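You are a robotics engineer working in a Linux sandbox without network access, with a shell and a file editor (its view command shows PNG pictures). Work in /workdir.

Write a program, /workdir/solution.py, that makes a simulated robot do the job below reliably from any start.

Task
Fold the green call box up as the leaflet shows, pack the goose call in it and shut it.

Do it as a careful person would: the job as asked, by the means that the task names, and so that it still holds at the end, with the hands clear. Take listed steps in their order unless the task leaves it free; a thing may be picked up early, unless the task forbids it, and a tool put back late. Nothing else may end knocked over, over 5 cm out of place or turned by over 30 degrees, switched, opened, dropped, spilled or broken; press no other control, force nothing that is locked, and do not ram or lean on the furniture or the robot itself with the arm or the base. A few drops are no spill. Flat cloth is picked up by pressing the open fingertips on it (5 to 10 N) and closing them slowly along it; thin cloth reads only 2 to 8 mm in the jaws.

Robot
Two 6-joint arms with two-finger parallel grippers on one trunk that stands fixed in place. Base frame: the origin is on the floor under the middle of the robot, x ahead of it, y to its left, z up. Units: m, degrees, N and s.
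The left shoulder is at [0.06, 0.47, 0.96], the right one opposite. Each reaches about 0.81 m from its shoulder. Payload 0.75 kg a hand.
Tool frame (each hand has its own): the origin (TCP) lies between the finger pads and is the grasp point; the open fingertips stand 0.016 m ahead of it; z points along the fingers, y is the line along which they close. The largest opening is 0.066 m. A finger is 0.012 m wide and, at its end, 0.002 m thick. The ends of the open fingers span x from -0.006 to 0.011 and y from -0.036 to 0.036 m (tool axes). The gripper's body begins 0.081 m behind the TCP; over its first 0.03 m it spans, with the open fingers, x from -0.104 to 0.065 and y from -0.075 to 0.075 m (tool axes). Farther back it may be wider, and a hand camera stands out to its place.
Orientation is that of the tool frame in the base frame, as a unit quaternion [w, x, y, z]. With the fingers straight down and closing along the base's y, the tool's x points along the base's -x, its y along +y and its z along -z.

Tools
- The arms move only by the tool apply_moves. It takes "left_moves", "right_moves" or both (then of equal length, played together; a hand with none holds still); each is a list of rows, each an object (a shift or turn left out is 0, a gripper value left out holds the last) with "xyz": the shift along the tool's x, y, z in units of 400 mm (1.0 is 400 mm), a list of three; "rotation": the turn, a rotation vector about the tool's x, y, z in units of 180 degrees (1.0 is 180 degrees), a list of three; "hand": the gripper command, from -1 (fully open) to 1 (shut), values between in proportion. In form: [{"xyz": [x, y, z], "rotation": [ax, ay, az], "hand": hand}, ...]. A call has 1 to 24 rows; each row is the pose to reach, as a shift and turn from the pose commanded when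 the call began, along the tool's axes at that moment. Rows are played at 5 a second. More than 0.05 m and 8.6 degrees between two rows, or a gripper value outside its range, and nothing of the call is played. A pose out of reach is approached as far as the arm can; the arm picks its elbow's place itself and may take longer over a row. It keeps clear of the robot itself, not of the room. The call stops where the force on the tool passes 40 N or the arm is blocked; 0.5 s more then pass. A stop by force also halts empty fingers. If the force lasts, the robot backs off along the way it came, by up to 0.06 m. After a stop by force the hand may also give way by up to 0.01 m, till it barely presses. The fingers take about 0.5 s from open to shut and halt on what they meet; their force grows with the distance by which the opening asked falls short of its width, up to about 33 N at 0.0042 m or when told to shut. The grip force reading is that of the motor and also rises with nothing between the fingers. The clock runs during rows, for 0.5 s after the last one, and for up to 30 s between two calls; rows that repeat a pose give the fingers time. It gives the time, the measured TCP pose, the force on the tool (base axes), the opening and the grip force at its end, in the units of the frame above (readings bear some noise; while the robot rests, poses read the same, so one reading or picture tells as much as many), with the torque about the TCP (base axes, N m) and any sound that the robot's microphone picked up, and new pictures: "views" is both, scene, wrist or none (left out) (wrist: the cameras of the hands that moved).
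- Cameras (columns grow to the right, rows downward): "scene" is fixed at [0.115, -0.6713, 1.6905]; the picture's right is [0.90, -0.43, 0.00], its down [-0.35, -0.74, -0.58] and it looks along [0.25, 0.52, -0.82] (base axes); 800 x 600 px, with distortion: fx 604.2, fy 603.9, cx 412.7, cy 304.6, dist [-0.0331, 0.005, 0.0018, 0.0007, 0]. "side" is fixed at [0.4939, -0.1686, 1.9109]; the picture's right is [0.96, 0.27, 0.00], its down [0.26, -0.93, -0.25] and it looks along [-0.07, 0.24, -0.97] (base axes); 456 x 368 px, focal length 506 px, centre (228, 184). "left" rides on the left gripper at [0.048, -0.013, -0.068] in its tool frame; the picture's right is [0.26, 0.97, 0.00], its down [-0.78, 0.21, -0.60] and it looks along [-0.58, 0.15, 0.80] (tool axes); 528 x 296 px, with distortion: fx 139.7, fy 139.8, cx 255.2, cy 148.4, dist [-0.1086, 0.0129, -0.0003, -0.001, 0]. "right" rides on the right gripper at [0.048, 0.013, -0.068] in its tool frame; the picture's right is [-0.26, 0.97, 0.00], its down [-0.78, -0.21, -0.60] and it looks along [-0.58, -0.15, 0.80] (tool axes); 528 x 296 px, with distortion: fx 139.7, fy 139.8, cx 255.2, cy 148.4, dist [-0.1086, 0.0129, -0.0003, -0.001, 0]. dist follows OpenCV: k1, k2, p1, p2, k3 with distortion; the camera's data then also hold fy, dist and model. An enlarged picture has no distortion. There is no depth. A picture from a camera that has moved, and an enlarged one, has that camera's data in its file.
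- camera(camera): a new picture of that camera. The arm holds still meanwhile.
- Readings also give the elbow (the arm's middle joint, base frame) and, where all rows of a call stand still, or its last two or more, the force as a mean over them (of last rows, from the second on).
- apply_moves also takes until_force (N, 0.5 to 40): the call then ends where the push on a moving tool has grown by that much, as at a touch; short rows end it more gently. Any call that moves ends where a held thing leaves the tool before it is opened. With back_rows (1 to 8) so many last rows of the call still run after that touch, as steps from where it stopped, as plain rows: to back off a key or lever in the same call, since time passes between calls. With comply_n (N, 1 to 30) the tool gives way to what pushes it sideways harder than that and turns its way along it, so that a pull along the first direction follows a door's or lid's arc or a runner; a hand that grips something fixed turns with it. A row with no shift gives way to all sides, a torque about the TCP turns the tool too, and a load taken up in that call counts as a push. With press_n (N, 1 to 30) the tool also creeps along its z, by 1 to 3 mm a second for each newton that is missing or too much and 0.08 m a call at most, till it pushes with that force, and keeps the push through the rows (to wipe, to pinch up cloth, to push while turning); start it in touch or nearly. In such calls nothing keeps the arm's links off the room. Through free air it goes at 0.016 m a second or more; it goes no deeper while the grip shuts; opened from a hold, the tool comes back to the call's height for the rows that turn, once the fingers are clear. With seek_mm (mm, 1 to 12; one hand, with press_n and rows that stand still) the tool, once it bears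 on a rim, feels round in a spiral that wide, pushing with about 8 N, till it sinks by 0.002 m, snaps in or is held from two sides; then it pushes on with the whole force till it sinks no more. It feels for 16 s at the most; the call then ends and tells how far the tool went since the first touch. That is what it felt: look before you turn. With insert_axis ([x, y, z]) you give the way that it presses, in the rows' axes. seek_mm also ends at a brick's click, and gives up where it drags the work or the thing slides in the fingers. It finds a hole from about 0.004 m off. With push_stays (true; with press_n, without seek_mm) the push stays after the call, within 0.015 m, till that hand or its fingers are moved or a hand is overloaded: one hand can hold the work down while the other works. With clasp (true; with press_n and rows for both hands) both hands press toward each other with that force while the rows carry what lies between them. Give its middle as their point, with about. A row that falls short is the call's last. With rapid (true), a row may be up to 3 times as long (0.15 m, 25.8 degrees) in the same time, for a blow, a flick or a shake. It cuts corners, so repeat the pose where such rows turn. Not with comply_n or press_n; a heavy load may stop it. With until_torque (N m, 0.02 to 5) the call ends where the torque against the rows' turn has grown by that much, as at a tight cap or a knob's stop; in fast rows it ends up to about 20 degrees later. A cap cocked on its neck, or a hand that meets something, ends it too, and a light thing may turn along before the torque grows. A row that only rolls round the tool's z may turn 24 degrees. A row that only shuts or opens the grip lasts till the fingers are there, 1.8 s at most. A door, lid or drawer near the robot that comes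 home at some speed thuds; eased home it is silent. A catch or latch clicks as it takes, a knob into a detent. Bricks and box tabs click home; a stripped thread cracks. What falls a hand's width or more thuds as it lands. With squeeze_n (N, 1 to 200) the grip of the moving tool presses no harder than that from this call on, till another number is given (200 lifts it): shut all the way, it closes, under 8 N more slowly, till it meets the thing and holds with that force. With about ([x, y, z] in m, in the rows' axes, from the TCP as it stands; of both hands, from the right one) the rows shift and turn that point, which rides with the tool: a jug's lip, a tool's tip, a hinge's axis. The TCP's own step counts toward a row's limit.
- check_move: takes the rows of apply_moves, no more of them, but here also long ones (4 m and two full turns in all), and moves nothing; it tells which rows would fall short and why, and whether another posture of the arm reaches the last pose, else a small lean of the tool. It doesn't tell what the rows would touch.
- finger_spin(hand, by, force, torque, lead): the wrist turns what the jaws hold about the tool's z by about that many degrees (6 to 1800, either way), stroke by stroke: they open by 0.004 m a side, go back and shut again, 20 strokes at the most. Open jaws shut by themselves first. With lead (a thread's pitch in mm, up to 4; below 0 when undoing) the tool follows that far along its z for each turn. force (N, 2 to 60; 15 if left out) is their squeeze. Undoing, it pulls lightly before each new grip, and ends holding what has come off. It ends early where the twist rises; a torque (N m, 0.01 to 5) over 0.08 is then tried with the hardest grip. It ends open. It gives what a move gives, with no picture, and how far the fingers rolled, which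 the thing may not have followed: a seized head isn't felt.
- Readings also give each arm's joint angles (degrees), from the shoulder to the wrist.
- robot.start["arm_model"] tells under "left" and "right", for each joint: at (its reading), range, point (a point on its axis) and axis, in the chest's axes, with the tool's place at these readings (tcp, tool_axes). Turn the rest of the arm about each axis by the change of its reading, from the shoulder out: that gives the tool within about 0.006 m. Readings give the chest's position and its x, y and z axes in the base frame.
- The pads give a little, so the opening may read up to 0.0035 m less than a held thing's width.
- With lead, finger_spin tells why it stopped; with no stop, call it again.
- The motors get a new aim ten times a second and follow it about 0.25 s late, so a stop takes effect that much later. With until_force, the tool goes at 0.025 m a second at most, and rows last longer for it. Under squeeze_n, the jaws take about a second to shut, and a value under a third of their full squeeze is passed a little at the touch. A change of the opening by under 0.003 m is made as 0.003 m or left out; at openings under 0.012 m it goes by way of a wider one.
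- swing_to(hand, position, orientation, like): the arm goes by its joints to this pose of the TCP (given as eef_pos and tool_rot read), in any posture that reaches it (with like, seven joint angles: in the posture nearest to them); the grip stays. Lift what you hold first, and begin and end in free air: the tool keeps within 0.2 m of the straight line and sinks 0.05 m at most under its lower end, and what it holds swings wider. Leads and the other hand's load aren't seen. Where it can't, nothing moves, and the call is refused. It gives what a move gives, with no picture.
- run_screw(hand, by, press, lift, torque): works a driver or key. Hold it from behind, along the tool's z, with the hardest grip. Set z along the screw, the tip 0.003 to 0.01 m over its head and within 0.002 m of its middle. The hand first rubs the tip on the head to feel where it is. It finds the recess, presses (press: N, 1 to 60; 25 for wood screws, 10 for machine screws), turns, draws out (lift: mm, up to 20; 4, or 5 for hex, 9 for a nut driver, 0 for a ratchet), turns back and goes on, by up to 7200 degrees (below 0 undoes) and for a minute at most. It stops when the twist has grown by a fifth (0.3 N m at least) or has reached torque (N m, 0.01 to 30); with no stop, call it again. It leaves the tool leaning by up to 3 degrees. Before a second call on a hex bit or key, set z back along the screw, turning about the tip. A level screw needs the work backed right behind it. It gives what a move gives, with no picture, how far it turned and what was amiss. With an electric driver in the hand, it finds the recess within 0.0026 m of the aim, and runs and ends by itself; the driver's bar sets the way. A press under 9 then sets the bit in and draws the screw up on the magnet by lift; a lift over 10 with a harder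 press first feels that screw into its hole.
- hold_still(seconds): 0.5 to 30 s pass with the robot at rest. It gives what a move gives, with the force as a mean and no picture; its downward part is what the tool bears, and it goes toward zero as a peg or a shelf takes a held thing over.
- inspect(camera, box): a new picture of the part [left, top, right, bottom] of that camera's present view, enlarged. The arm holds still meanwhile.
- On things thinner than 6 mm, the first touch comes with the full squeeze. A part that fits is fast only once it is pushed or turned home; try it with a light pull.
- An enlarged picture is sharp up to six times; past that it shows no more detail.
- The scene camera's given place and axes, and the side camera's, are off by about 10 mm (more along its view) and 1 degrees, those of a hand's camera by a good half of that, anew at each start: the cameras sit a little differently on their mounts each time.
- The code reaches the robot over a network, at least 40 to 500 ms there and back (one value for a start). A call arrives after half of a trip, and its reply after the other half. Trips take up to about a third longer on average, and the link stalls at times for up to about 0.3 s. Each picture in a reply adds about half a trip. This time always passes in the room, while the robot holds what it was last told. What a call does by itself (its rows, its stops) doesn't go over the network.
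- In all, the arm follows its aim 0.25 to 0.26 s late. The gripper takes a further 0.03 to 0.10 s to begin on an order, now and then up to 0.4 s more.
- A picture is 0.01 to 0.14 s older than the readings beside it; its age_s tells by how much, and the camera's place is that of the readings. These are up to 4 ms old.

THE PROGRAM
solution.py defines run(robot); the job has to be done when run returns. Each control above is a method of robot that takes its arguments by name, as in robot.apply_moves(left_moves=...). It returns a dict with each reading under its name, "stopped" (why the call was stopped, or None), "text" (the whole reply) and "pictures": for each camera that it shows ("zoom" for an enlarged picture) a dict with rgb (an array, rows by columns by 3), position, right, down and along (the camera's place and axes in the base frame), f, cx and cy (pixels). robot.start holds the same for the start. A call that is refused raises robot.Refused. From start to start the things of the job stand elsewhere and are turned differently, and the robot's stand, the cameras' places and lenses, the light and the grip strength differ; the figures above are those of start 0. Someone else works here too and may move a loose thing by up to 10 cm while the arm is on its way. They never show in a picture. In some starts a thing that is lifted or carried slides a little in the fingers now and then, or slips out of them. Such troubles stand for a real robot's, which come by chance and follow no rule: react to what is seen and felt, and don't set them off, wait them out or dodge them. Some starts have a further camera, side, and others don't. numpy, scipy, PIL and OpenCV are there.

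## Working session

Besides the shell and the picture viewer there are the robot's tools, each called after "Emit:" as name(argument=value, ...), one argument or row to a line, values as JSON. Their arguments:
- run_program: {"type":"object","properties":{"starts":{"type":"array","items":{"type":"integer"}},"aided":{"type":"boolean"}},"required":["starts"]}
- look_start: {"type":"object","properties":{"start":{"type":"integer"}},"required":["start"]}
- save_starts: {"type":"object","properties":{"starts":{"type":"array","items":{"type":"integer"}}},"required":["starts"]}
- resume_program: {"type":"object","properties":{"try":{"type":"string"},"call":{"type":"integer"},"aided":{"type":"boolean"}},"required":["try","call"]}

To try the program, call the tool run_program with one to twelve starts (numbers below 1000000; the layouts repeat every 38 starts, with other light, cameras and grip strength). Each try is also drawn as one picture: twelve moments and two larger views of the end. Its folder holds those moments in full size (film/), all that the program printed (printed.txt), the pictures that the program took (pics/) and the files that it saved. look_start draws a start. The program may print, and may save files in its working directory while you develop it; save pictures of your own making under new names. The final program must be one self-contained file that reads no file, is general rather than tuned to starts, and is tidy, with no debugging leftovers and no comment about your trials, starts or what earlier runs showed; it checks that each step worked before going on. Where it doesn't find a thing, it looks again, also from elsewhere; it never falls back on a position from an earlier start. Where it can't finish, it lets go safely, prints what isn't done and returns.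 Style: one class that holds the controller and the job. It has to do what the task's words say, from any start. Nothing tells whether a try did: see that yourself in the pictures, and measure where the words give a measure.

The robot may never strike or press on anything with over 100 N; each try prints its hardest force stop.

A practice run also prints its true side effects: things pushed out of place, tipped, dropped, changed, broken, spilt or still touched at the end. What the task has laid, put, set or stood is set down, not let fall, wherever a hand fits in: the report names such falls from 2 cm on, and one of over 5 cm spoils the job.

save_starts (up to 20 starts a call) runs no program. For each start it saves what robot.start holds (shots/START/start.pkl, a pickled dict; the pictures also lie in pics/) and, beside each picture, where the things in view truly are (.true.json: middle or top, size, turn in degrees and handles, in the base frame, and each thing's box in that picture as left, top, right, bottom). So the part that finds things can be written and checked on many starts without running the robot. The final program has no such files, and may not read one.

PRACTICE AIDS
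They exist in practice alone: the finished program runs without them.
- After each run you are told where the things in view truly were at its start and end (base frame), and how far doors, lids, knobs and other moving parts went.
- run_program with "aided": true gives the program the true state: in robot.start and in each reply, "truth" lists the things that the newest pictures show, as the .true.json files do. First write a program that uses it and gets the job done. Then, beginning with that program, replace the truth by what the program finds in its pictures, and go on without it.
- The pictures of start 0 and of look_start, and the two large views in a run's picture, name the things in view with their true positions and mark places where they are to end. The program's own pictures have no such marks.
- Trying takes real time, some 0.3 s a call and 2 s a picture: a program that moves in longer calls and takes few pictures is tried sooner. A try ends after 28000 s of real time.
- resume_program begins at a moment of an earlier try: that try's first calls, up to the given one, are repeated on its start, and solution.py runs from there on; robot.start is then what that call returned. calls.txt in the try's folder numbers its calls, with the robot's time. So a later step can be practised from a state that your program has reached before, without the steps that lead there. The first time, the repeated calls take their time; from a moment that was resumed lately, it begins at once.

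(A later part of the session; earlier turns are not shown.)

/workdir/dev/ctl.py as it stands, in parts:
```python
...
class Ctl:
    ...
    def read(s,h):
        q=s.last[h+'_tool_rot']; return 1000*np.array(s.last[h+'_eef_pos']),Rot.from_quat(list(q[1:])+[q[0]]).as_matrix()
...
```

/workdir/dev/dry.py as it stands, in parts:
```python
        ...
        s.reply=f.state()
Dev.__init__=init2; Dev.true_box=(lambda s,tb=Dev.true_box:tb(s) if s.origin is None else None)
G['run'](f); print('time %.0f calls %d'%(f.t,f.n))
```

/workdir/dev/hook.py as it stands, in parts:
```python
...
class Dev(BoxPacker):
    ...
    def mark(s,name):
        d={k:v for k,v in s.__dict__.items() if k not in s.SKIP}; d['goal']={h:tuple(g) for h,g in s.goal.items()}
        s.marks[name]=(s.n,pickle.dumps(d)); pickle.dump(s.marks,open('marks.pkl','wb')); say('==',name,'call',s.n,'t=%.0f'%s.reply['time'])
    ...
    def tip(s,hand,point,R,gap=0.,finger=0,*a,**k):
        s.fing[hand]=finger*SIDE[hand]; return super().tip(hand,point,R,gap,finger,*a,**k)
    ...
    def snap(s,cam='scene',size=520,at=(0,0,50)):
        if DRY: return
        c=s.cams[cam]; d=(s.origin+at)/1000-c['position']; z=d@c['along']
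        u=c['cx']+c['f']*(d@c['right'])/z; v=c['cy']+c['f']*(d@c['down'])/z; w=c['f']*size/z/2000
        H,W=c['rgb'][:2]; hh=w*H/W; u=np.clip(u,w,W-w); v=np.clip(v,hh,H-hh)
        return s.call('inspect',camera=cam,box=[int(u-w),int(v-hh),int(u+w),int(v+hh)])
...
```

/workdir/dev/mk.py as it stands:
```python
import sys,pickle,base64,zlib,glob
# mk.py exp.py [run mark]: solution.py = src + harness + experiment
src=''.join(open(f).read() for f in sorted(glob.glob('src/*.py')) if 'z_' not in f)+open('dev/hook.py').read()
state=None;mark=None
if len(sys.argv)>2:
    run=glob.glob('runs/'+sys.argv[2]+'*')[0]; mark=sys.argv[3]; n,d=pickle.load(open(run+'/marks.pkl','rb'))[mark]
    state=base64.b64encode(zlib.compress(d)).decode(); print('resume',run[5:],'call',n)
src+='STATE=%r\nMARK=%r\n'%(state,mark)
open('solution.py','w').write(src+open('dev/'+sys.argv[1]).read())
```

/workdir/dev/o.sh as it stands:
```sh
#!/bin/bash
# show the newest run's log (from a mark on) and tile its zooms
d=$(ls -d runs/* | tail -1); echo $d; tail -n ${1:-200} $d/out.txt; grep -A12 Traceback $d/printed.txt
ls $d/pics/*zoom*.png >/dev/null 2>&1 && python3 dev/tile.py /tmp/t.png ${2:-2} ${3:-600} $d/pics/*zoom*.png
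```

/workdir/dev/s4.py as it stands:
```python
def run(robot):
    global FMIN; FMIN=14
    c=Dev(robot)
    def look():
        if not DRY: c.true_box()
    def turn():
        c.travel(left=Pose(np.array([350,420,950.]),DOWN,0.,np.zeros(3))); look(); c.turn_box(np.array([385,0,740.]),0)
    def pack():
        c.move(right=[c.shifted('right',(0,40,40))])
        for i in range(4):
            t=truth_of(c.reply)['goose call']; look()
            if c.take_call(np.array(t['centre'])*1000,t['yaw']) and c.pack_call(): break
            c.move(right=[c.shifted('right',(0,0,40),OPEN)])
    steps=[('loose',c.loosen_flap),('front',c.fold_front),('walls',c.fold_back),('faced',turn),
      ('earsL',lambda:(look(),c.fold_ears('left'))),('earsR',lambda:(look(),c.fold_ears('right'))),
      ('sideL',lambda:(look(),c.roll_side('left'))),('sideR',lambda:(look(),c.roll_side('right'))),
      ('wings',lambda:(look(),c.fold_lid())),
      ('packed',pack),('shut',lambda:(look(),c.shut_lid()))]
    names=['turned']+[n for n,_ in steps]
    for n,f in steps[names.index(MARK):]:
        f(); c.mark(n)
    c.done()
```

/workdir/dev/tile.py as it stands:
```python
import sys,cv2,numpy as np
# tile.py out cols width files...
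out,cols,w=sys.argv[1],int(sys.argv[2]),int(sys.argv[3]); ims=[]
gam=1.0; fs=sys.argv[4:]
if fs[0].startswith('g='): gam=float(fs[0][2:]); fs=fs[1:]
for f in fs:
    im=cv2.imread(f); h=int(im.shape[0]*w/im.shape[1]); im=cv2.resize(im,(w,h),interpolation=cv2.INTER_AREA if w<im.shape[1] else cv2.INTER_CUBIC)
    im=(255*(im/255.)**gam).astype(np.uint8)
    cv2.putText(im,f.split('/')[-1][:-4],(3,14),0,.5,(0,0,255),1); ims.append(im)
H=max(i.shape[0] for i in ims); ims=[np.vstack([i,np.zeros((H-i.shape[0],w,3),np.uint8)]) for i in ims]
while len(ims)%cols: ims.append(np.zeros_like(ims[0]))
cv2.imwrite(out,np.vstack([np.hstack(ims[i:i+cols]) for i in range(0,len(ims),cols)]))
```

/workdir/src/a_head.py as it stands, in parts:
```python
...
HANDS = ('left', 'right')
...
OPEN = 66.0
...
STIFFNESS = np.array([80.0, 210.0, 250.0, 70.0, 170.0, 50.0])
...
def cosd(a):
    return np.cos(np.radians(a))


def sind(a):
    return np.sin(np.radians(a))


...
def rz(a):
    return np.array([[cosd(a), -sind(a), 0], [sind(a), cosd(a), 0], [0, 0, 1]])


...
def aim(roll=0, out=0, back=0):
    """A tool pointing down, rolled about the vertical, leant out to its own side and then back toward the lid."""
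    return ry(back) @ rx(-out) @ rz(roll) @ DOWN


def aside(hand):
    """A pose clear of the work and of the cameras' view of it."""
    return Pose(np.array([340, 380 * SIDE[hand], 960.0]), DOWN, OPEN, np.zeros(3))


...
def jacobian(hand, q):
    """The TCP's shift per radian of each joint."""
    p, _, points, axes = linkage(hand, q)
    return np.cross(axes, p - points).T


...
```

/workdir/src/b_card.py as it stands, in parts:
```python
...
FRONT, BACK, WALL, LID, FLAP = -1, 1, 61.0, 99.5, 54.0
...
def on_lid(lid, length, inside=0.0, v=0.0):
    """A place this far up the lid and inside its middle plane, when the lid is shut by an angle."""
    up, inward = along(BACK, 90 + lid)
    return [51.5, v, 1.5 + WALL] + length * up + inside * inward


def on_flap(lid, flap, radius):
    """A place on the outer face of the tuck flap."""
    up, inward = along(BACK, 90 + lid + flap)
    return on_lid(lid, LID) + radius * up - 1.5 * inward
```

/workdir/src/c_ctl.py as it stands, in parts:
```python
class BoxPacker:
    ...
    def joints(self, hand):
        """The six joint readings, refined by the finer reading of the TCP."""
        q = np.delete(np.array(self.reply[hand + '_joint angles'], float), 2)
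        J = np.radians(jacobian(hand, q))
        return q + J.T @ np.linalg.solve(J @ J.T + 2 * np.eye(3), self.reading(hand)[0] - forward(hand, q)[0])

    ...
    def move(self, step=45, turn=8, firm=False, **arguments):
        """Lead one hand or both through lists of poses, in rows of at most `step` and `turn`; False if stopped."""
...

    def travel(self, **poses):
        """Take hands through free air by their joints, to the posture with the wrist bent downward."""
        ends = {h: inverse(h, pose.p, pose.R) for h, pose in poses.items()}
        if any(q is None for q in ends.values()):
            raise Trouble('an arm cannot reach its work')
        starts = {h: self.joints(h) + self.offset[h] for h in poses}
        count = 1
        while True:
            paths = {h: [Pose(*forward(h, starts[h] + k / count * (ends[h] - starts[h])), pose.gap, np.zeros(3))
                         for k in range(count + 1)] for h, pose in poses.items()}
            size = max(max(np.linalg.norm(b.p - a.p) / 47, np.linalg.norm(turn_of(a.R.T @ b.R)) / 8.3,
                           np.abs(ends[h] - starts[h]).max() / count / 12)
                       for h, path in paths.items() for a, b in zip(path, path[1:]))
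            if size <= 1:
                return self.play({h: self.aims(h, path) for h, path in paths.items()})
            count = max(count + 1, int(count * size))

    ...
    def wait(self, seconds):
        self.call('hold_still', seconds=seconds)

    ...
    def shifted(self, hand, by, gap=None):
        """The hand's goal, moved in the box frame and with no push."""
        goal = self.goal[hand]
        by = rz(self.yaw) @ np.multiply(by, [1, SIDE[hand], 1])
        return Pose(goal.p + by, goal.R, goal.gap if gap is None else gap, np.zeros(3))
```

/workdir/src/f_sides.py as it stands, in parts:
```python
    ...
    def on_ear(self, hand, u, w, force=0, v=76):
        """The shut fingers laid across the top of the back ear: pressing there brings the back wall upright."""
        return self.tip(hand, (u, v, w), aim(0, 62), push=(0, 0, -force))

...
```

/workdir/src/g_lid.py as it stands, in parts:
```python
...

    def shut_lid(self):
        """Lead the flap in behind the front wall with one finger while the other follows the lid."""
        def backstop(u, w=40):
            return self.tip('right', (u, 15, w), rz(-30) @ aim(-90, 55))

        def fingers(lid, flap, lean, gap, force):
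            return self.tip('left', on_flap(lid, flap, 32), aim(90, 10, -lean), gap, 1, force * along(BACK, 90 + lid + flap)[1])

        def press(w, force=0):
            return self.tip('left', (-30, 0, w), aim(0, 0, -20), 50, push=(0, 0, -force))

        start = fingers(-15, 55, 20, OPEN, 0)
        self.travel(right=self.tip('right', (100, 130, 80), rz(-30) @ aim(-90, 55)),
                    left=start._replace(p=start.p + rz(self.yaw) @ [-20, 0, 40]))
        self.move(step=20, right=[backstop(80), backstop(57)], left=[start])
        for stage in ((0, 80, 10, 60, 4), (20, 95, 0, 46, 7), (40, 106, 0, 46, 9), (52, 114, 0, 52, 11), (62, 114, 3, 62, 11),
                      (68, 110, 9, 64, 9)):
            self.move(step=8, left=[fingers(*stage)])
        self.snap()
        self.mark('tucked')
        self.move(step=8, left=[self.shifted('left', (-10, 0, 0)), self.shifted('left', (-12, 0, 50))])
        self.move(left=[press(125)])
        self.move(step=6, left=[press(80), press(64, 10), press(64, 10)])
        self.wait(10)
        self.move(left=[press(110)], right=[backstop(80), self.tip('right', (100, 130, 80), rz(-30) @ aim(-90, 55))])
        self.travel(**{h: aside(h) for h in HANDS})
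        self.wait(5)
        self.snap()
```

Emit:
resume_program(
  try="042_start8",
  call=188,
  aided=true,
)

```text
start 8: the program ran to its end; ended at 547 s after 28 calls; force stops 1, the hardest at 40 N; side effects: none; picture: runs/043_start8/film.png
truly, at the start (base frame, m): green call box middle [0.348, 0.035, 0.741], turned -90.0 degrees; goose call middle [0.434, -0.28, 0.756], turned -23.0 degrees; green call box inside top [0.352, 0.035, 0.743], turned -90.0 degrees; green call box left outer wall middle [0.348, 0.164, 0.741], turned to -0.0 degrees (shut 90.0, open 0.0); green call box left front ear middle [0.267, 0.153, 0.741], turned to -0.0 degrees (shut 90.0, open 0.0); green call box left wall top middle [0.348, 0.198, 0.741], turned to -0.0 degrees (shut 90.0, open 0.0); green call box left back ear middle [0.428, 0.152, 0.741], turned to 0.0 degrees (shut 90.0, open 0.0); green call box front wall middle [0.266, 0.035, 0.741], turned to 0.0 degrees (shut 90.0, open 0.0); green call box left inner wall middle [0.348, 0.231, 0.741], turned to -0.0 degrees (shut 90.0, open 0.0); green call box right inner wall middle [0.347, -0.161, 0.741], turned to -0.0 degrees (shut 90.0, open 0.0); green call box right wall top middle [0.347, -0.128, 0.741], turned to -0.0 degrees (shut 90.0, open 0.0); green call box back wall middle [0.43, 0.035, 0.741], turned to -0.0 degrees (shut 90.0, open 0.0); green call box right outer wall middle [0.347, -0.094, 0.741], turned to -0.0 degrees (shut 90.0, open 0.0); green call box right front ear middle [0.267, -0.082, 0.741], turned to -0.0 degrees (shut 90.0, open 0.0); green call box left lid wing middle [0.51, 0.144, 0.741], turned to 0.0 degrees (shut 90.0, open 0.0); green call box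 right back ear middle [0.428, -0.083, 0.741], turned to 0.0 degrees (shut 90.0, open 0.0)
truly, at the end (base frame, m): green call box middle [0.305, 0.071, 0.741], turned -152.0 degrees; goose call middle [0.326, 0.043, 0.759], turned 28.0 degrees; green call box inside top [0.307, 0.067, 0.743], turned -152.0 degrees; green call box tuck flap middle [0.291, 0.098, 0.892], turned to 42.7 degrees (shut 90.0, open 0.0); green call box left lid wing middle [0.383, 0.107, 0.832], turned to 93.9 degrees (shut 90.0, open 0.0); green call box left wall top middle [0.39, 0.115, 0.802], turned to 91.9 degrees (shut 90.0, open 0.0); green call box front wall middle [0.281, 0.116, 0.772], turned to 90.1 degrees (shut 90.0, open 0.0); green call box left outer wall middle [0.392, 0.117, 0.772], turned to 89.6 degrees (shut 90.0, open 0.0); green call box left inner wall middle [0.386, 0.114, 0.773], turned to 87.4 degrees (shut 90.0, open 0.0); green call box lid middle [0.316, 0.05, 0.844], turned to 32.8 degrees (shut 90.0, open 0.0); green call box right lid wing middle [0.233, 0.027, 0.832], turned to 95.7 degrees (shut 90.0, open 0.0); green call box right front ear middle [0.208, 0.052, 0.771], turned to 89.5 degrees (shut 90.0, open 0.0); green call box back wall middle [0.329, 0.026, 0.772], turned to 90.7 degrees (shut 90.0, open 0.0); green call box right wall top middle [0.221, 0.026, 0.802], turned to 91.7 degrees (shut 90.0, open 0.0); green call box right inner wall middle [0.225, 0.028, 0.773], turned to 87.7 degrees (shut 90.0, open 0.0); green call box right outer wall middle [0.218, 0.024, 0.772], turned to 89.6 degrees (shut 90.0, open 0.0)
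truly, parts that move: green call box left outer wall turns from 90 (shut) to 0 (open) degrees: -0 at the start, -0 to 89.6 on the way, 89.6 at the end; green call box left front ear turns from 90 (shut) to 0 (open) degrees: -0 at the start, -0 to 89.6 on the way, 89.6 at the end; green call box left wall top turns from 90 (shut) to 0 (open) degrees: -0 at the start, -0 to 94.3 on the way, 91.9 at the end; green call box left back ear turns from 90 (shut) to 0 (open) degrees: 0 at the start, 0 to 0 on the way, 0 at the end; green call box front wall turns from 90 (shut) to 0 (open) degrees: 0 at the start, 0 to 91.1 on the way, 90.1 at the end; green call box left inner wall turns from 90 (shut) to 0 (open) degrees: -0 at the start, -0 to 87.4 on the way, 87.4 at the end; green call box right inner wall turns from 90 (shut) to 0 (open) degrees: -0 at the start, -0 to 87.7 on the way, 87.7 at the end; green call box right wall top turns from 90 (shut) to 0 (open) degrees: -0 at the start, -0 to 93.9 on the way, 91.7 at the end
```

```bash
cd /workdir && dev/o.sh 100 3 520 | cut -c1-200; d=$(ls -d runs/* | tail -1); python3 dev/tile.py /tmp/t.png 3 520 $(ls $d/pics/*zoom*.png | tail -3)
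```

```text
runs/043_start8
#189 R[22 213 161] e[-1 3 -1] | B=91 F=90 Lfe=90 Lw=94 Lo=90 Lt=94 Lid=-16 Rfe=90 Ri=86 Rw=96 Ro=90 Rt=93 T=60 box=(348,22,741,-1) call=(418,-244,756,-3,90)
#190 R[77 232 97] e[1 0 2] |
#191 R[72 266 3] e[-2 1 -1] g30.9 | call=(417,-245,756,-3,91)
#192 R[74 264 78] e[-1 -0 -1] g30.9 | call=(419,-243,831,-3,91)
#193 R[-46 211 82] e[-0 1 -0] g30.9 | Li=86 call=(293,-184,835,89,110)
#194 R[10 0 22] e[-0 0 -0] g30.9 F[-6 14 3] | call=(353,26,776,89,111)
#195 R[12 -1 11] e[2 -1 2] g30.9 | box=(347,21,741,-1) call=(355,27,765,89,111)
#197 R[-67 200 128] e[-1 0 0] | B=90 F=89 Lid=-15 box=(342,21,741,-2) call=(355,27,759,89,90)
== packed call 197 t=495
#198 L[37 -4 224] e[-1 -4 -0] F[-10 13 -3] R[103 132 79] e[3 2 -1] g0.0 F[-12 6 4] |
#199 L[57 0 181] e[-1 0 -3] R[58 17 38] e[1 2 -2] g0.0 F[16 -12 -9] | Lid=-14 box=(337,21,741,-4) call=(350,27,759,87,90)
#200 L[20 2 164] e[-0 2 -5] | B=91 Lid=1 T=90 box=(336,21,741,-4) call=(349,27,759,86,90)
#201 L[-9 4 137] e[3 4 -7] | Lid=16 T=117
#202 L[-12 10 116] e[19 10 3] F[10 -11 2] | Lid=11 T=130
#203 L[-7 16 93] e[29 17 0] | B=90 F=90 Lt=93 Lid=1 Ri=87 Rt=92 T=81 box=(334,22,741,-4) call=(347,28,759,87,90)
#204 L[-9 15 79] e[31 17 3] | T=88
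#205 L[-18 11 73] e[25 12 5] F[10 -13 -4] | Lid=6 T=89
== tucked call 206 t=512
#207 L[-55 -1 119] e[-0 -1 2] | B=91 Li=87 Lid=2 T=70 box=(300,11,741,-5) call=(313,17,759,86,90)
#208 L[-29 -8 139] e[1 -7 14] F[6 -15 6] | Lid=8 T=35 box=(295,22,751,-61,7) call=(306,11,769,37,94)
#209 L[-9 -16 104] e[20 -13 40] | B=87 F=91 Lt=92 Lid=58 T=45 box=(277,30,777,-50,45) call=(305,5,765,40,44) stopped in row 12 (left hand): the force on the tool passed its limit at 40 N (the readings
#210 | B=89 T=44 box=(272,36,781,-51,51) call=(299,13,765,39,38)
#211 | box=(272,37,781,-51,51) call=(299,13,765,39,39) stopped (left hand): the held thing left the tool; the commanded pose is now the measured one
#212 | B=90 Lid=55 T=46 box=(271,37,780,-51,50) call=(298,14,765,39,40)
#213 L[-19 4 116] e[11 5 6] F[11 -13 -1] R[103 132 75] e[3 2 -5] g0.0 F[13 -6 -8] | B=91 F=90 Lid=62 Ri=88 T=17 box=(275,46,780,-54,46) call=(301,20,767,36,45)
#214 L[-20 359 203] e[-3 0 -1] R[7 400 202] e[-3 -0 -2] | Lid=33 T=43 box=(305,71,741,-62) call=(326,43,759,28,90)
#215 |
== shut call 216 t=546
```

View /tmp/t.png

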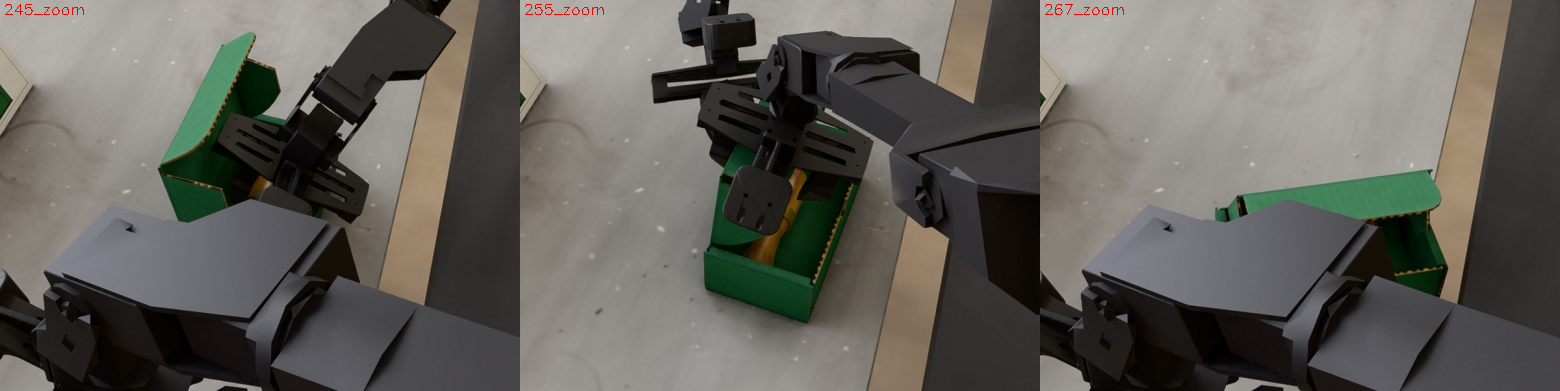

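```bash
cd /workdir && python3 - <<'E'
s=open('src/g_lid.py').read()
a=s.index("    def shut_lid")
s=s[:a]+'''    def shut_lid(self):
        """Draw the lid down by its flap, squeeze the two together, lead the flap in and press the lid home."""
        def on_top(lid, flap, back, gap, force=0):
            return self.tip('left', on_flap(lid, flap, 36), aim(90, 15, back), gap, 1, (0, 0, -force))

        def tent(lid, flap, force=3):
            return on_top(lid, flap, 90 - lid - flap / 2, 72 * cosd(flap / 2) + 3 * sind(flap / 2), force)

        def press(lid, back, gap, force):
            return self.tip('left', on_lid(lid, 63.5, -1.5), aim(90, 15, back), gap, -1, (0, 0, -force))

        start = on_top(-15, 55, 10, OPEN)
        self.travel(left=start._replace(p=start.p + rz(self.yaw) @ [-20, 30, 40]))
        self.move(step=20, left=[start])
        for pose in (on_top(0, 70, 15, 55, 3), on_top(15, 75, 25, 54, 3), tent(30, 85), tent(38, 103), tent(45, 120),
                     tent(56, 120), tent(68, 120)):
            self.move(step=8, left=[pose])
        self.snap()
        self.mark('tucked')
        for pose in (press(68, -22, 52, 4), press(74, -10, OPEN, 6), press(84, -6, OPEN, 8), press(93, -3, OPEN, 11)):
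            self.move(step=8, left=[pose])
        self.wait(10)
        self.move(step=10, left=[self.shifted('left', (0, 0, 10)), self.shifted('left', (0, 0, 60))])
        self.travel(**{h: aside(h) for h in HANDS})
        self.wait(20)
        self.snap()
'''
open('src/g_lid.py','w').write(s)
s=open('dev/s4.py').read()
s=s.replace("('shut',lambda:(look(),c.shut_lid()))","('shut',lambda:(c.travel(right=aside('right')),look(),c.shut_lid()))")
open('dev/s4.py','w').write(s)
E
python3 dev/mk.py s4.py 043 packed && python3 dev/dry.py 8
```

```text
resume 043_start8 call 197
  #205 {'left limit j5': 1}
  #206 {'left limit j5': -32}
== tucked call 207 t=18
  #207 {'left jump': -20, 'left limit j5': -13}
== shut call 215 t=57
time 57 calls 18
```

Emit:
resume_program(
  try="043_start8",
  call=197,
  aided=true,
)

```text
start 8: the program ran to its end; ended at 566 s after 22 calls; force stops 0; side effects: goose call was let fall 4 cm into its place; picture: runs/044_start8/film.png
truly, at the start (base frame, m): green call box middle [0.348, 0.035, 0.741], turned -90.0 degrees; goose call middle [0.434, -0.28, 0.756], turned -23.0 degrees; green call box inside top [0.352, 0.035, 0.743], turned -90.0 degrees; green call box left outer wall middle [0.348, 0.164, 0.741], turned to -0.0 degrees (shut 90.0, open 0.0); green call box left front ear middle [0.267, 0.153, 0.741], turned to -0.0 degrees (shut 90.0, open 0.0); green call box left wall top middle [0.348, 0.198, 0.741], turned to -0.0 degrees (shut 90.0, open 0.0); green call box left back ear middle [0.428, 0.152, 0.741], turned to 0.0 degrees (shut 90.0, open 0.0); green call box front wall middle [0.266, 0.035, 0.741], turned to 0.0 degrees (shut 90.0, open 0.0); green call box left inner wall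 middle [0.348, 0.231, 0.741], turned to -0.0 degrees (shut 90.0, open 0.0); green call box right inner wall middle [0.347, -0.161, 0.741], turned to -0.0 degrees (shut 90.0, open 0.0); green call box right wall top middle [0.347, -0.128, 0.741], turned to -0.0 degrees (shut 90.0, open 0.0); green call box back wall middle [0.43, 0.035, 0.741], turned to -0.0 degrees (shut 90.0, open 0.0); green call box right outer wall middle [0.347, -0.094, 0.741], turned to -0.0 degrees (shut 90.0, open 0.0); green call box right front ear middle [0.267, -0.082, 0.741], turned to -0.0 degrees (shut 90.0, open 0.0); green call box left lid wing middle [0.51, 0.144, 0.741], turned to 0.0 degrees (shut 90.0, open 0.0); green call box right back ear middle [0.428, -0.083, 0.741], turned to 0.0 degrees (shut 90.0, open 0.0)
truly, at the end (base frame, m): green call box middle [0.392, -0.059, 0.741], turned -89.0 degrees; goose call middle [0.425, -0.301, 0.756], turned 2.0 degrees; green call box inside top [0.396, -0.059, 0.743], turned -89.0 degrees; green call box right lid wing middle [0.404, -0.143, 0.84], turned to 95.8 degrees (shut 90.0, open 0.0); green call box right wall top middle [0.393, -0.154, 0.802], turned to 93.2 degrees (shut 90.0, open 0.0); green call box right outer wall middle [0.394, -0.157, 0.772], turned to 89.6 degrees (shut 90.0, open 0.0); green call box right inner wall middle [0.393, -0.15, 0.772], turned to 86.1 degrees (shut 90.0, open 0.0); green call box tuck flap middle [0.376, -0.059, 0.895], turned to 63.5 degrees (shut 90.0, open 0.0); green call box lid middle [0.423, -0.058, 0.848], turned to 22.7 degrees (shut 90.0, open 0.0); green call box front wall middle [0.341, -0.059, 0.772], turned to 89.7 degrees (shut 90.0, open 0.0); green call box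 left lid wing middle [0.402, 0.027, 0.84], turned to 93.9 degrees (shut 90.0, open 0.0); green call box left wall top middle [0.391, 0.036, 0.802], turned to 93.6 degrees (shut 90.0, open 0.0); green call box back wall middle [0.443, -0.058, 0.772], turned to 90.6 degrees (shut 90.0, open 0.0); green call box left outer wall middle [0.391, 0.04, 0.772], turned to 89.6 degrees (shut 90.0, open 0.0); green call box left inner wall middle [0.391, 0.033, 0.772], turned to 85.7 degrees (shut 90.0, open 0.0)
truly, parts that move: green call box left outer wall turns from 90 (shut) to 0 (open) degrees: -0 at the start, -0 to 89.6 on the way, 89.6 at the end; green call box left front ear turns from 90 (shut) to 0 (open) degrees: -0 at the start, -0 to -0 on the way, -0 at the end; green call box left wall top turns from 90 (shut) to 0 (open) degrees: -0 at the start, -0 to 93.7 on the way, 93.6 at the end; green call box left back ear turns from 90 (shut) to 0 (open) degrees: 0 at the start, 0 to 0 on the way, 0 at the end; green call box front wall turns from 90 (shut) to 0 (open) degrees: 0 at the start, 0 to 89.8 on the way, 89.7 at the end; green call box left inner wall turns from 90 (shut) to 0 (open) degrees: -0 at the start, -0 to 85.7 on the way, 85.7 at the end; green call box right inner wall turns from 90 (shut) to 0 (open) degrees: -0 at the start, -0 to 86.1 on the way, 86.1 at the end; green call box right wall top turns from 90 (shut) to 0 (open) degrees: -0 at the start, -0 to 93.3 on the way, 93.2 at the end
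```

```bash
cd /workdir && dev/o.sh 100 3 520 | cut -c1-200; d=$(ls -d runs/* | tail -1); python3 dev/tile.py /tmp/t.png 2 600 $(ls $d/pics/*zoom*.png | tail -2)
```

```text
runs/044_start8
#198 R[-5 399 199] e[-1 -3 -5] | B=91 F=90 Li=86 Lw=94 Lo=90 Lt=94 Lid=-16 Ri=86 Rw=96 Ro=90 Rt=93 T=60 box=(334,20,741,-2) call=(425,-301,756,2,135)
#199 L[36 30 226] e[1 -0 -2] F[-15 13 -5] |
#200 L[57 0 184] e[2 0 -3] F[-19 16 -5] |
#201 L[22 2 173] e[4 2 -3] F[19 -16 2] | Lid=-1 T=74 box=(332,20,741,-1)
#202 L[-8 1 155] e[2 1 -5] | Lid=16 T=84
#203 L[-27 1 135] e[4 1 0] F[13 -13 3] | Lid=22 T=98
#204 L[-33 0 115] e[1 0 1] F[9 -12 2] | Lid=31 T=114 box=(329,21,741,-1)
#205 L[-31 -2 100] e[-1 -2 1] | Lid=39 T=129 box=(328,20,741,-1)
#206 L[-37 -2 81] e[-1 -2 -1] | Lid=53
#207 L[-37 -2 81] e[5 -2 15] | T=130
#208 | Lid=28 T=75 box=(387,-28,741,-18)
== tucked call 209 t=519
#210 L[-10 3 80] e[-3 2 -8] | T=74
#211 L[-10 3 74] e[-1 2 -9] |
#212 | Lid=23 T=64 box=(392,-59,741,1)
#213 L[-14 7 58] e[-2 7 -11] |
#214 L[-17 8 44] e[-5 8 -16] |
#215 |
#216 L[-10 1 122] e[2 1 1] |
#217 L[-9 326 203] e[-1 -1 -1] R[13 399 199] e[-4 -1 -5] |
#218 |
== shut call 219 t=566
```

View /tmp/t.png

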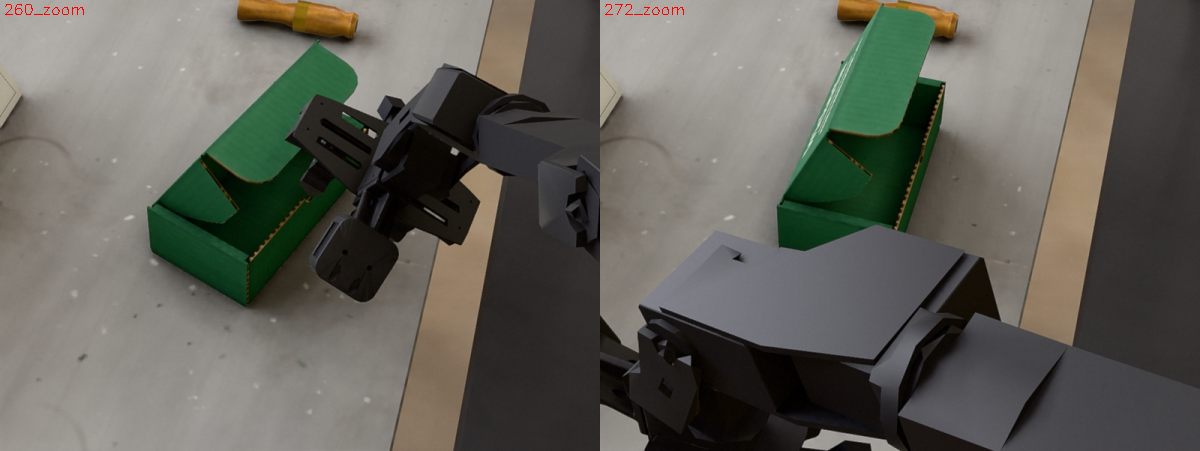

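```bash
cd /workdir && python3 - <<'E'
s=open('src/g_lid.py').read()
s=s.replace("on_flap(lid, flap, 36), aim(90, 15, back), gap, 1,","on_flap(lid, flap, 36), aim(-90, 10, back), gap, -1,")
s=s.replace("on_lid(lid, 63.5, -1.5), aim(90, 15, back), gap, -1,","on_lid(lid, 63.5, -1.5), aim(-90, 10, back), gap, 1,")
s=s.replace("72 * cosd(flap / 2) + 3","78 * cosd(flap / 2) + 3")
open('src/g_lid.py','w').write(s)
s=s.replace("        self.snap()\n        self.mark('tucked')\n","")
open('src/g_lid.py','w').write(s)
E
python3 dev/mk.py s4.py 043 packed && python3 dev/dry.py 8
```

```text
resume 043_start8 call 197Traceback (most recent call last):
  File "/workdir/dev/dry.py", line 58, in <module>
    G['run'](f); print('time %.0f calls %d'%(f.t,f.n))
    ~~~~~~~~^^^
  File "<string>", line 785, in run
  File "<string>", line 782, in <lambda>
  File "<string>", line 700, in shut_lid
  File "<string>", line 249, in move
  File "<string>", line 260, in aims
Trouble: the left arm cannot reach its work
```

Emit:
resume_program(
  try="043_start8",
  call=197,
  aided=true,
)

```text
start 8: the program ran to its end; ended at 560 s after 21 calls; force stops 0; side effects: none; picture: runs/045_start8/film.png
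truly, at the start (base frame, m): green call box middle [0.348, 0.035, 0.741], turned -90.0 degrees; goose call middle [0.434, -0.28, 0.756], turned -23.0 degrees; green call box inside top [0.352, 0.035, 0.743], turned -90.0 degrees; green call box left outer wall middle [0.348, 0.164, 0.741], turned to -0.0 degrees (shut 90.0, open 0.0); green call box left front ear middle [0.267, 0.153, 0.741], turned to -0.0 degrees (shut 90.0, open 0.0); green call box left wall top middle [0.348, 0.198, 0.741], turned to -0.0 degrees (shut 90.0, open 0.0); green call box left back ear middle [0.428, 0.152, 0.741], turned to 0.0 degrees (shut 90.0, open 0.0); green call box front wall middle [0.266, 0.035, 0.741], turned to 0.0 degrees (shut 90.0, open 0.0); green call box left inner wall middle [0.348, 0.231, 0.741], turned to -0.0 degrees (shut 90.0, open 0.0); green call box right inner wall middle [0.347, -0.161, 0.741], turned to -0.0 degrees (shut 90.0, open 0.0); green call box right wall top middle [0.347, -0.128, 0.741], turned to -0.0 degrees (shut 90.0, open 0.0); green call box back wall middle [0.43, 0.035, 0.741], turned to -0.0 degrees (shut 90.0, open 0.0); green call box right outer wall middle [0.347, -0.094, 0.741], turned to -0.0 degrees (shut 90.0, open 0.0); green call box right front ear middle [0.267, -0.082, 0.741], turned to -0.0 degrees (shut 90.0, open 0.0); green call box left lid wing middle [0.51, 0.144, 0.741], turned to 0.0 degrees (shut 90.0, open 0.0); green call box right back ear middle [0.428, -0.083, 0.741], turned to 0.0 degrees (shut 90.0, open 0.0)
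truly, at the end (base frame, m): green call box middle [0.36, 0.123, 0.741], turned -94.0 degrees; goose call middle [0.425, -0.301, 0.756], turned 2.0 degrees; green call box inside top [0.364, 0.122, 0.743], turned -94.0 degrees; green call box left lid wing middle [0.386, 0.207, 0.849], turned to 93.9 degrees (shut 90.0, open 0.0); green call box left wall top middle [0.365, 0.218, 0.802], turned to 93.5 degrees (shut 90.0, open 0.0); green call box left outer wall middle [0.366, 0.221, 0.772], turned to 89.6 degrees (shut 90.0, open 0.0); green call box left inner wall middle [0.365, 0.214, 0.772], turned to 85.8 degrees (shut 90.0, open 0.0); green call box tuck flap middle [0.37, 0.122, 0.909], turned to 65.2 degrees (shut 90.0, open 0.0); green call box lid middle [0.403, 0.12, 0.852], turned to 8.3 degrees (shut 90.0, open 0.0); green call box front wall middle [0.308, 0.126, 0.772], turned to 89.7 degrees (shut 90.0, open 0.0); green call box back wall middle [0.411, 0.12, 0.772], turned to 90.3 degrees (shut 90.0, open 0.0); green call box right lid wing middle [0.376, 0.037, 0.849], turned to 95.7 degrees (shut 90.0, open 0.0); green call box right wall top middle [0.354, 0.028, 0.802], turned to 93.2 degrees (shut 90.0, open 0.0); green call box right inner wall middle [0.354, 0.032, 0.772], turned to 86.1 degrees (shut 90.0, open 0.0); green call box right outer wall middle [0.354, 0.024, 0.772], turned to 89.6 degrees (shut 90.0, open 0.0)
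truly, parts that move: green call box left outer wall turns from 90 (shut) to 0 (open) degrees: -0 at the start, -0 to 89.6 on the way, 89.6 at the end; green call box left front ear turns from 90 (shut) to 0 (open) degrees: -0 at the start, -0 to -0 on the way, -0 at the end; green call box left wall top turns from 90 (shut) to 0 (open) degrees: -0 at the start, -0 to 93.6 on the way, 93.5 at the end; green call box left back ear turns from 90 (shut) to 0 (open) degrees: 0 at the start, 0 to 0 on the way, 0 at the end; green call box front wall turns from 90 (shut) to 0 (open) degrees: 0 at the start, 0 to 89.7 on the way, 89.7 at the end; green call box left inner wall turns from 90 (shut) to 0 (open) degrees: -0 at the start, -0 to 85.8 on the way, 85.8 at the end; green call box right inner wall turns from 90 (shut) to 0 (open) degrees: -0 at the start, -0 to 86.1 on the way, 86.1 at the end; green call box right wall top turns from 90 (shut) to 0 (open) degrees: -0 at the start, -0 to 93.3 on the way, 93.2 at the end
```

```bash
cd /workdir && dev/o.sh 100 3 520 | cut -c1-200; d=$(ls -d runs/* | tail -1); python3 dev/tile.py /tmp/t.png 2 600 $(ls $d/pics/*zoom*.png | tail -1)
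```

```text
runs/045_start8
#198 R[-5 399 199] e[-1 -3 -5] | B=91 F=90 Li=86 Lw=94 Lo=90 Lt=94 Lid=-16 Ri=86 Rw=96 Ro=90 Rt=93 T=60 box=(334,20,741,-2) call=(425,-301,756,2,135)
#199 L[36 29 226] e[0 -1 -2] F[-17 14 -6] |
#200 L[58 0 183] e[3 1 -4] F[-13 12 -2] |
#201 L[22 2 173] e[3 2 -3] F[21 -19 3] | Lid=-3 T=76 box=(330,21,741,-1)
#202 L[-9 1 155] e[2 1 -5] | Lid=14 T=86 box=(329,20,741,-1)
#203 L[-29 1 135] e[2 1 0] F[14 -15 3] | Lid=19 T=101 box=(330,21,741,-1)
#204 L[-32 0 116] e[2 0 2] F[9 -13 3] | Lid=24 T=118 box=(326,21,741,-1)
#205 L[-26 -0 101] e[4 0 3] | Lid=25 T=138 box=(320,22,741,0)
#206 L[-27 2 96] e[11 2 11] | Lid=10 T=127 box=(304,23,741,-2) stopped in row 1 (left hand): the held thing left the tool; the commanded pose is now the measured one
#207 | box=(303,23,741,-2)
#208 | box=(303,23,742,-2)
#209 L[-33 3 64] e[5 3 -0] | Lid=31 T=114 box=(300,24,741,-1)
#210 L[-6 2 85] e[1 2 -3] | Lid=17 T=94 box=(283,23,741,-8)
#211 L[-6 3 76] e[3 3 -5] | Lid=14 T=96 box=(280,26,741,-10)
#212 L[-5 1 76] e[6 1 5] F[-5 11 16] | T=98 box=(279,26,743,-10,1)
#213 L[1 -2 75] e[13 -2 14] F[-5 12 25] | Lid=18 T=100 box=(279,26,748,-10,7)
#214 | B=90 Lid=20 box=(279,25,749,-11,8)
#215 L[-9 0 122] e[3 0 1] | Lid=10 T=68 box=(277,26,741,-12)
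#216 L[-9 394 204] e[1 1 -0] R[17 399 203] e[-0 -1 -1] | Lid=8 T=65 box=(360,123,741,-4)
#217 |
== shut call 218 t=559
```

View /tmp/t.png

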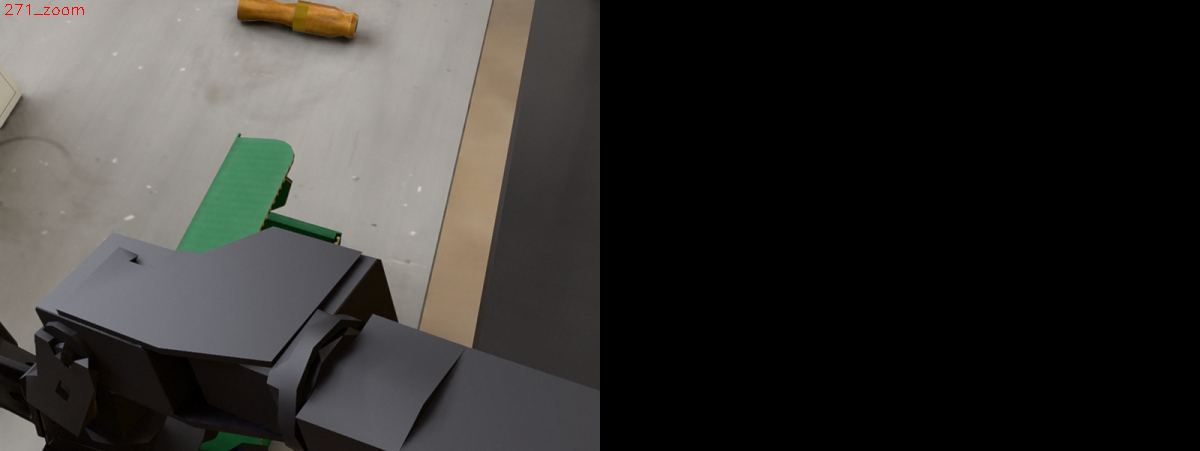

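```bash
cd /workdir && python3 - <<'E'
s=open('src/g_lid.py').read()
a=s.index("    def shut_lid")
s=s[:a]+'''    def shut_lid(self):
        """Draw the lid down by its flap, squeeze the two together, lead the flap in and press the lid home."""
        def on_top(lid, flap, back, gap, force=0):
            return self.tip('left', on_flap(lid, flap, 36) + [0, 10, 0], aim(-90, 12, back), gap, -1, (0, 0, -force))

        def tent(lid, flap, down_lid):
            span = on_lid(lid, LID - down_lid, -1.5) - on_flap(lid, flap, 36)
            return on_top(lid, flap, -np.degrees(np.arctan2(span[2], span[0])), np.linalg.norm(span), 3)

        def press(lid, back, gap, force):
            return self.tip('left', on_lid(lid, 66, -1.5, 10), aim(-90, 12, back), gap, 1, (0, 0, -force))

        start = on_top(-15, 55, 5, OPEN)
        self.travel(left=start._replace(p=start.p + rz(self.yaw) @ [-25, 30, 35]), right=self.on_ear('right', 0, 85, v=130))
        self.move(step=20, left=[start], right=[self.on_ear('right', 0, 72, v=96)])
        self.move(step=3, right=[self.on_ear('right', 0, 65, 14, 96)])
        self.steer('left', [on_top(0, 70, 12, 50, 3), tent(15, 80, 16), tent(30, 92, 25), tent(42, 108, 30), tent(52, 116, 30),
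                            tent(60, 116, 31), tent(68, 112, 32), press(69, -22, 52, 4), press(75, -10, OPEN, 6),
                            press(84, -6, OPEN, 8), press(93, -3, OPEN, 11)])
        self.wait(10)
        self.move(step=10, left=[self.shifted('left', (0, 0, 10)), self.shifted('left', (0, 0, 60))],
                  right=[self.shifted('right', (0, 0, 10)), self.shifted('right', (0, 40, 40))])
        self.travel(**{h: aside(h) for h in HANDS})
        self.wait(20)
        self.snap()
'''
open('src/g_lid.py','w').write(s)
s=open('src/c_ctl.py').read()
s=s.replace('''    def travel(self, **poses):''','''    def steer(self, hand, poses, step=8):
        """Go from pose to pose, learning on the way the sideways force that the soft waist joint has to make up for."""
        extra = np.zeros(3)
        for pose in poses:
            route = {hand: [pose._replace(push=pose.push + extra)]}
            self.move(step=step, **route) or self.move(step=step, **route)
            lever = jacobian(hand, self.joints(hand))[:, 0]
            lag = lever @ (pose.p - self.pose(hand).p) / (lever @ lever)
            extra += 900 * STIFFNESS[0] * lag * lever / (lever @ lever)
            extra *= min(1, 8 / np.linalg.norm(extra))

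    def travel(self, **poses):''')
open('src/c_ctl.py','w').write(s)
s=open('dev/dry.py').read()
s=s.replace("(lambda s,tb=Dev.true_box:tb(s) if s.origin is None else None)","(lambda s,tb=Dev.true_box:tb(s) if s.origin is None else None)")
E
python3 dev/mk.py s4.py 043 packed && python3 dev/dry.py 8
```

```text
resume 043_start8 call 197
== shut call 216 t=59
time 59 calls 19
```

Emit:
resume_program(
  try="043_start8",
  call=197,
  aided=true,
)

```text
start 8: the program ran to its end; ended at 561 s after 20 calls; force stops 0; side effects: goose call was let fall 5 cm into its place; picture: runs/046_start8/film.png
truly, at the start (base frame, m): green call box middle [0.348, 0.035, 0.741], turned -90.0 degrees; goose call middle [0.434, -0.28, 0.756], turned -23.0 degrees; green call box inside top [0.352, 0.035, 0.743], turned -90.0 degrees; green call box left outer wall middle [0.348, 0.164, 0.741], turned to -0.0 degrees (shut 90.0, open 0.0); green call box left front ear middle [0.267, 0.153, 0.741], turned to -0.0 degrees (shut 90.0, open 0.0); green call box left wall top middle [0.348, 0.198, 0.741], turned to -0.0 degrees (shut 90.0, open 0.0); green call box left back ear middle [0.428, 0.152, 0.741], turned to 0.0 degrees (shut 90.0, open 0.0); green call box front wall middle [0.266, 0.035, 0.741], turned to 0.0 degrees (shut 90.0, open 0.0); green call box left inner wall middle [0.348, 0.231, 0.741], turned to -0.0 degrees (shut 90.0, open 0.0); green call box right inner wall middle [0.347, -0.161, 0.741], turned to -0.0 degrees (shut 90.0, open 0.0); green call box right wall top middle [0.347, -0.128, 0.741], turned to -0.0 degrees (shut 90.0, open 0.0); green call box back wall middle [0.43, 0.035, 0.741], turned to -0.0 degrees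 (shut 90.0, open 0.0); green call box right outer wall middle [0.347, -0.094, 0.741], turned to -0.0 degrees (shut 90.0, open 0.0); green call box right front ear middle [0.267, -0.082, 0.741], turned to -0.0 degrees (shut 90.0, open 0.0); green call box left lid wing middle [0.51, 0.144, 0.741], turned to 0.0 degrees (shut 90.0, open 0.0); green call box right back ear middle [0.428, -0.083, 0.741], turned to 0.0 degrees (shut 90.0, open 0.0)
truly, at the end (base frame, m): green call box middle [0.327, 0.026, 0.741], turned -91.0 degrees; goose call middle [0.425, -0.301, 0.756], turned 2.0 degrees; green call box inside top [0.331, 0.026, 0.743], turned -91.0 degrees; green call box left wall top middle [0.329, 0.121, 0.802], turned to 93.4 degrees (shut 90.0, open 0.0); green call box left outer wall middle [0.329, 0.125, 0.772], turned to 89.6 degrees (shut 90.0, open 0.0); green call box left inner wall middle [0.329, 0.117, 0.772], turned to 85.9 degrees (shut 90.0, open 0.0); green call box left lid wing middle [0.33, 0.111, 0.778], turned to 94.1 degrees (shut 90.0, open 0.0); green call box right wall top middle [0.326, -0.069, 0.802], turned to 92.6 degrees (shut 90.0, open 0.0); green call box right outer wall middle [0.326, -0.072, 0.772], turned to 89.6 degrees (shut 90.0, open 0.0); green call box right inner wall middle [0.326, -0.065, 0.773], turned to 86.8 degrees (shut 90.0, open 0.0); green call box right front ear middle [0.296, -0.069, 0.771], turned to 89.5 degrees (shut 90.0, open 0.0); green call box right lid wing middle [0.327, -0.059, 0.778], turned to 95.9 degrees (shut 90.0, open 0.0); green call box lid middle [0.328, 0.026, 0.8], turned to 91.5 degrees (shut 90.0, open 0.0); green call box back wall middle [0.378, 0.025, 0.772], turned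 to 91.2 degrees (shut 90.0, open 0.0); green call box front wall middle [0.275, 0.027, 0.772], turned to 89.2 degrees (shut 90.0, open 0.0); green call box tuck flap middle [0.278, 0.027, 0.771], turned to 88.1 degrees (shut 90.0, open 0.0)
truly, parts that move: green call box left outer wall turns from 90 (shut) to 0 (open) degrees: -0 at the start, -0 to 89.6 on the way, 89.6 at the end; green call box left front ear turns from 90 (shut) to 0 (open) degrees: -0 at the start, -0 to -0 on the way, -0 at the end; green call box left wall top turns from 90 (shut) to 0 (open) degrees: -0 at the start, -0 to 93.6 on the way, 93.4 at the end; green call box left back ear turns from 90 (shut) to 0 (open) degrees: 0 at the start, 0 to 0 on the way, 0 at the end; green call box front wall turns from 90 (shut) to 0 (open) degrees: 0 at the start, 0 to 89.7 on the way, 89.2 at the end; green call box left inner wall turns from 90 (shut) to 0 (open) degrees: -0 at the start, -0 to 85.9 on the way, 85.9 at the end; green call box right inner wall turns from 90 (shut) to 0 (open) degrees: -0 at the start, -0 to 86.8 on the way, 86.8 at the end; green call box right wall top turns from 90 (shut) to 0 (open) degrees: -0 at the start, -0 to 93.3 on the way, 92.6 at the end
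```

```bash
cd /workdir && dev/o.sh 100 3 520 | cut -c1-200; d=$(ls -d runs/* | tail -1); python3 dev/tile.py /tmp/t.png 1 600 $(ls $d/pics/*zoom*.png | tail -1)
```

```text
runs/046_start8
#198 R[-5 399 199] e[-1 -3 -5] | B=91 F=90 Li=86 Lw=94 Lo=90 Lt=94 Lid=-16 Ri=86 Rw=96 Ro=90 Rt=93 T=60 box=(334,20,741,-2) call=(425,-301,756,2,135)
#199 L[31 39 220] e[1 -1 -2] F[-11 10 -3] R[-5 132 75] e[-5 2 -10] g0.0 |
#200 L[56 10 185] e[1 1 -2] F[-17 16 -5] R[-5 98 62] e[-5 2 -10] g0.0 | box=(335,22,741,-2)
#201 R[-14 106 34] e[-13 10 -30] g0.0 | box=(335,23,741,-2)
#202 L[70 12 162] e[3 2 -4] F[18 -17 3] | Lid=-1 T=75 box=(332,24,741,-1)
#203 L[32 11 142] e[1 1 -1] F[15 -13 3] | Lid=16 T=82 box=(332,23,741,-1)
#204 L[13 8 128] e[-3 -2 0] F[9 -11 2] | Lid=29 T=95
#205 L[4 7 115] e[-2 -3 0] | Lid=42 T=108 box=(334,23,741,-1)
#206 L[-1 11 104] e[1 1 -2] | Lid=55 T=112 box=(341,26,741,-2)
#207 L[-5 12 94] e[3 2 -4] | Lid=65 T=108 box=(345,28,741,-1)
#208 L[-6 11 89] e[4 1 -0] | F=89 Lid=69 Ri=87 T=104 box=(346,27,741,-1)
#209 L[-9 7 87] e[0 -2 -1] | F=88 Lt=93 Lid=67 T=103 box=(331,25,741,-1)
#210 L[-13 9 75] e[-1 -1 -6] | F=89 Lid=79 T=99 box=(328,27,741,-1)
#211 L[-16 10 63] e[-2 -0 -8] | Lid=91 T=88 box=(326,28,741,-1)
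#212 L[-15 9 62] e[-0 -1 2] F[-11 16 22] | Lid=92 box=(327,26,741,-1)
#213 |
#214 L[-12 10 121] e[2 -1 0] R[-4 138 94] e[-4 2 -11] g0.0 |
#215 L[-11 392 202] e[-0 -1 -2] R[14 400 200] e[-3 0 -4] |
#216 |
== shut call 217 t=560
```

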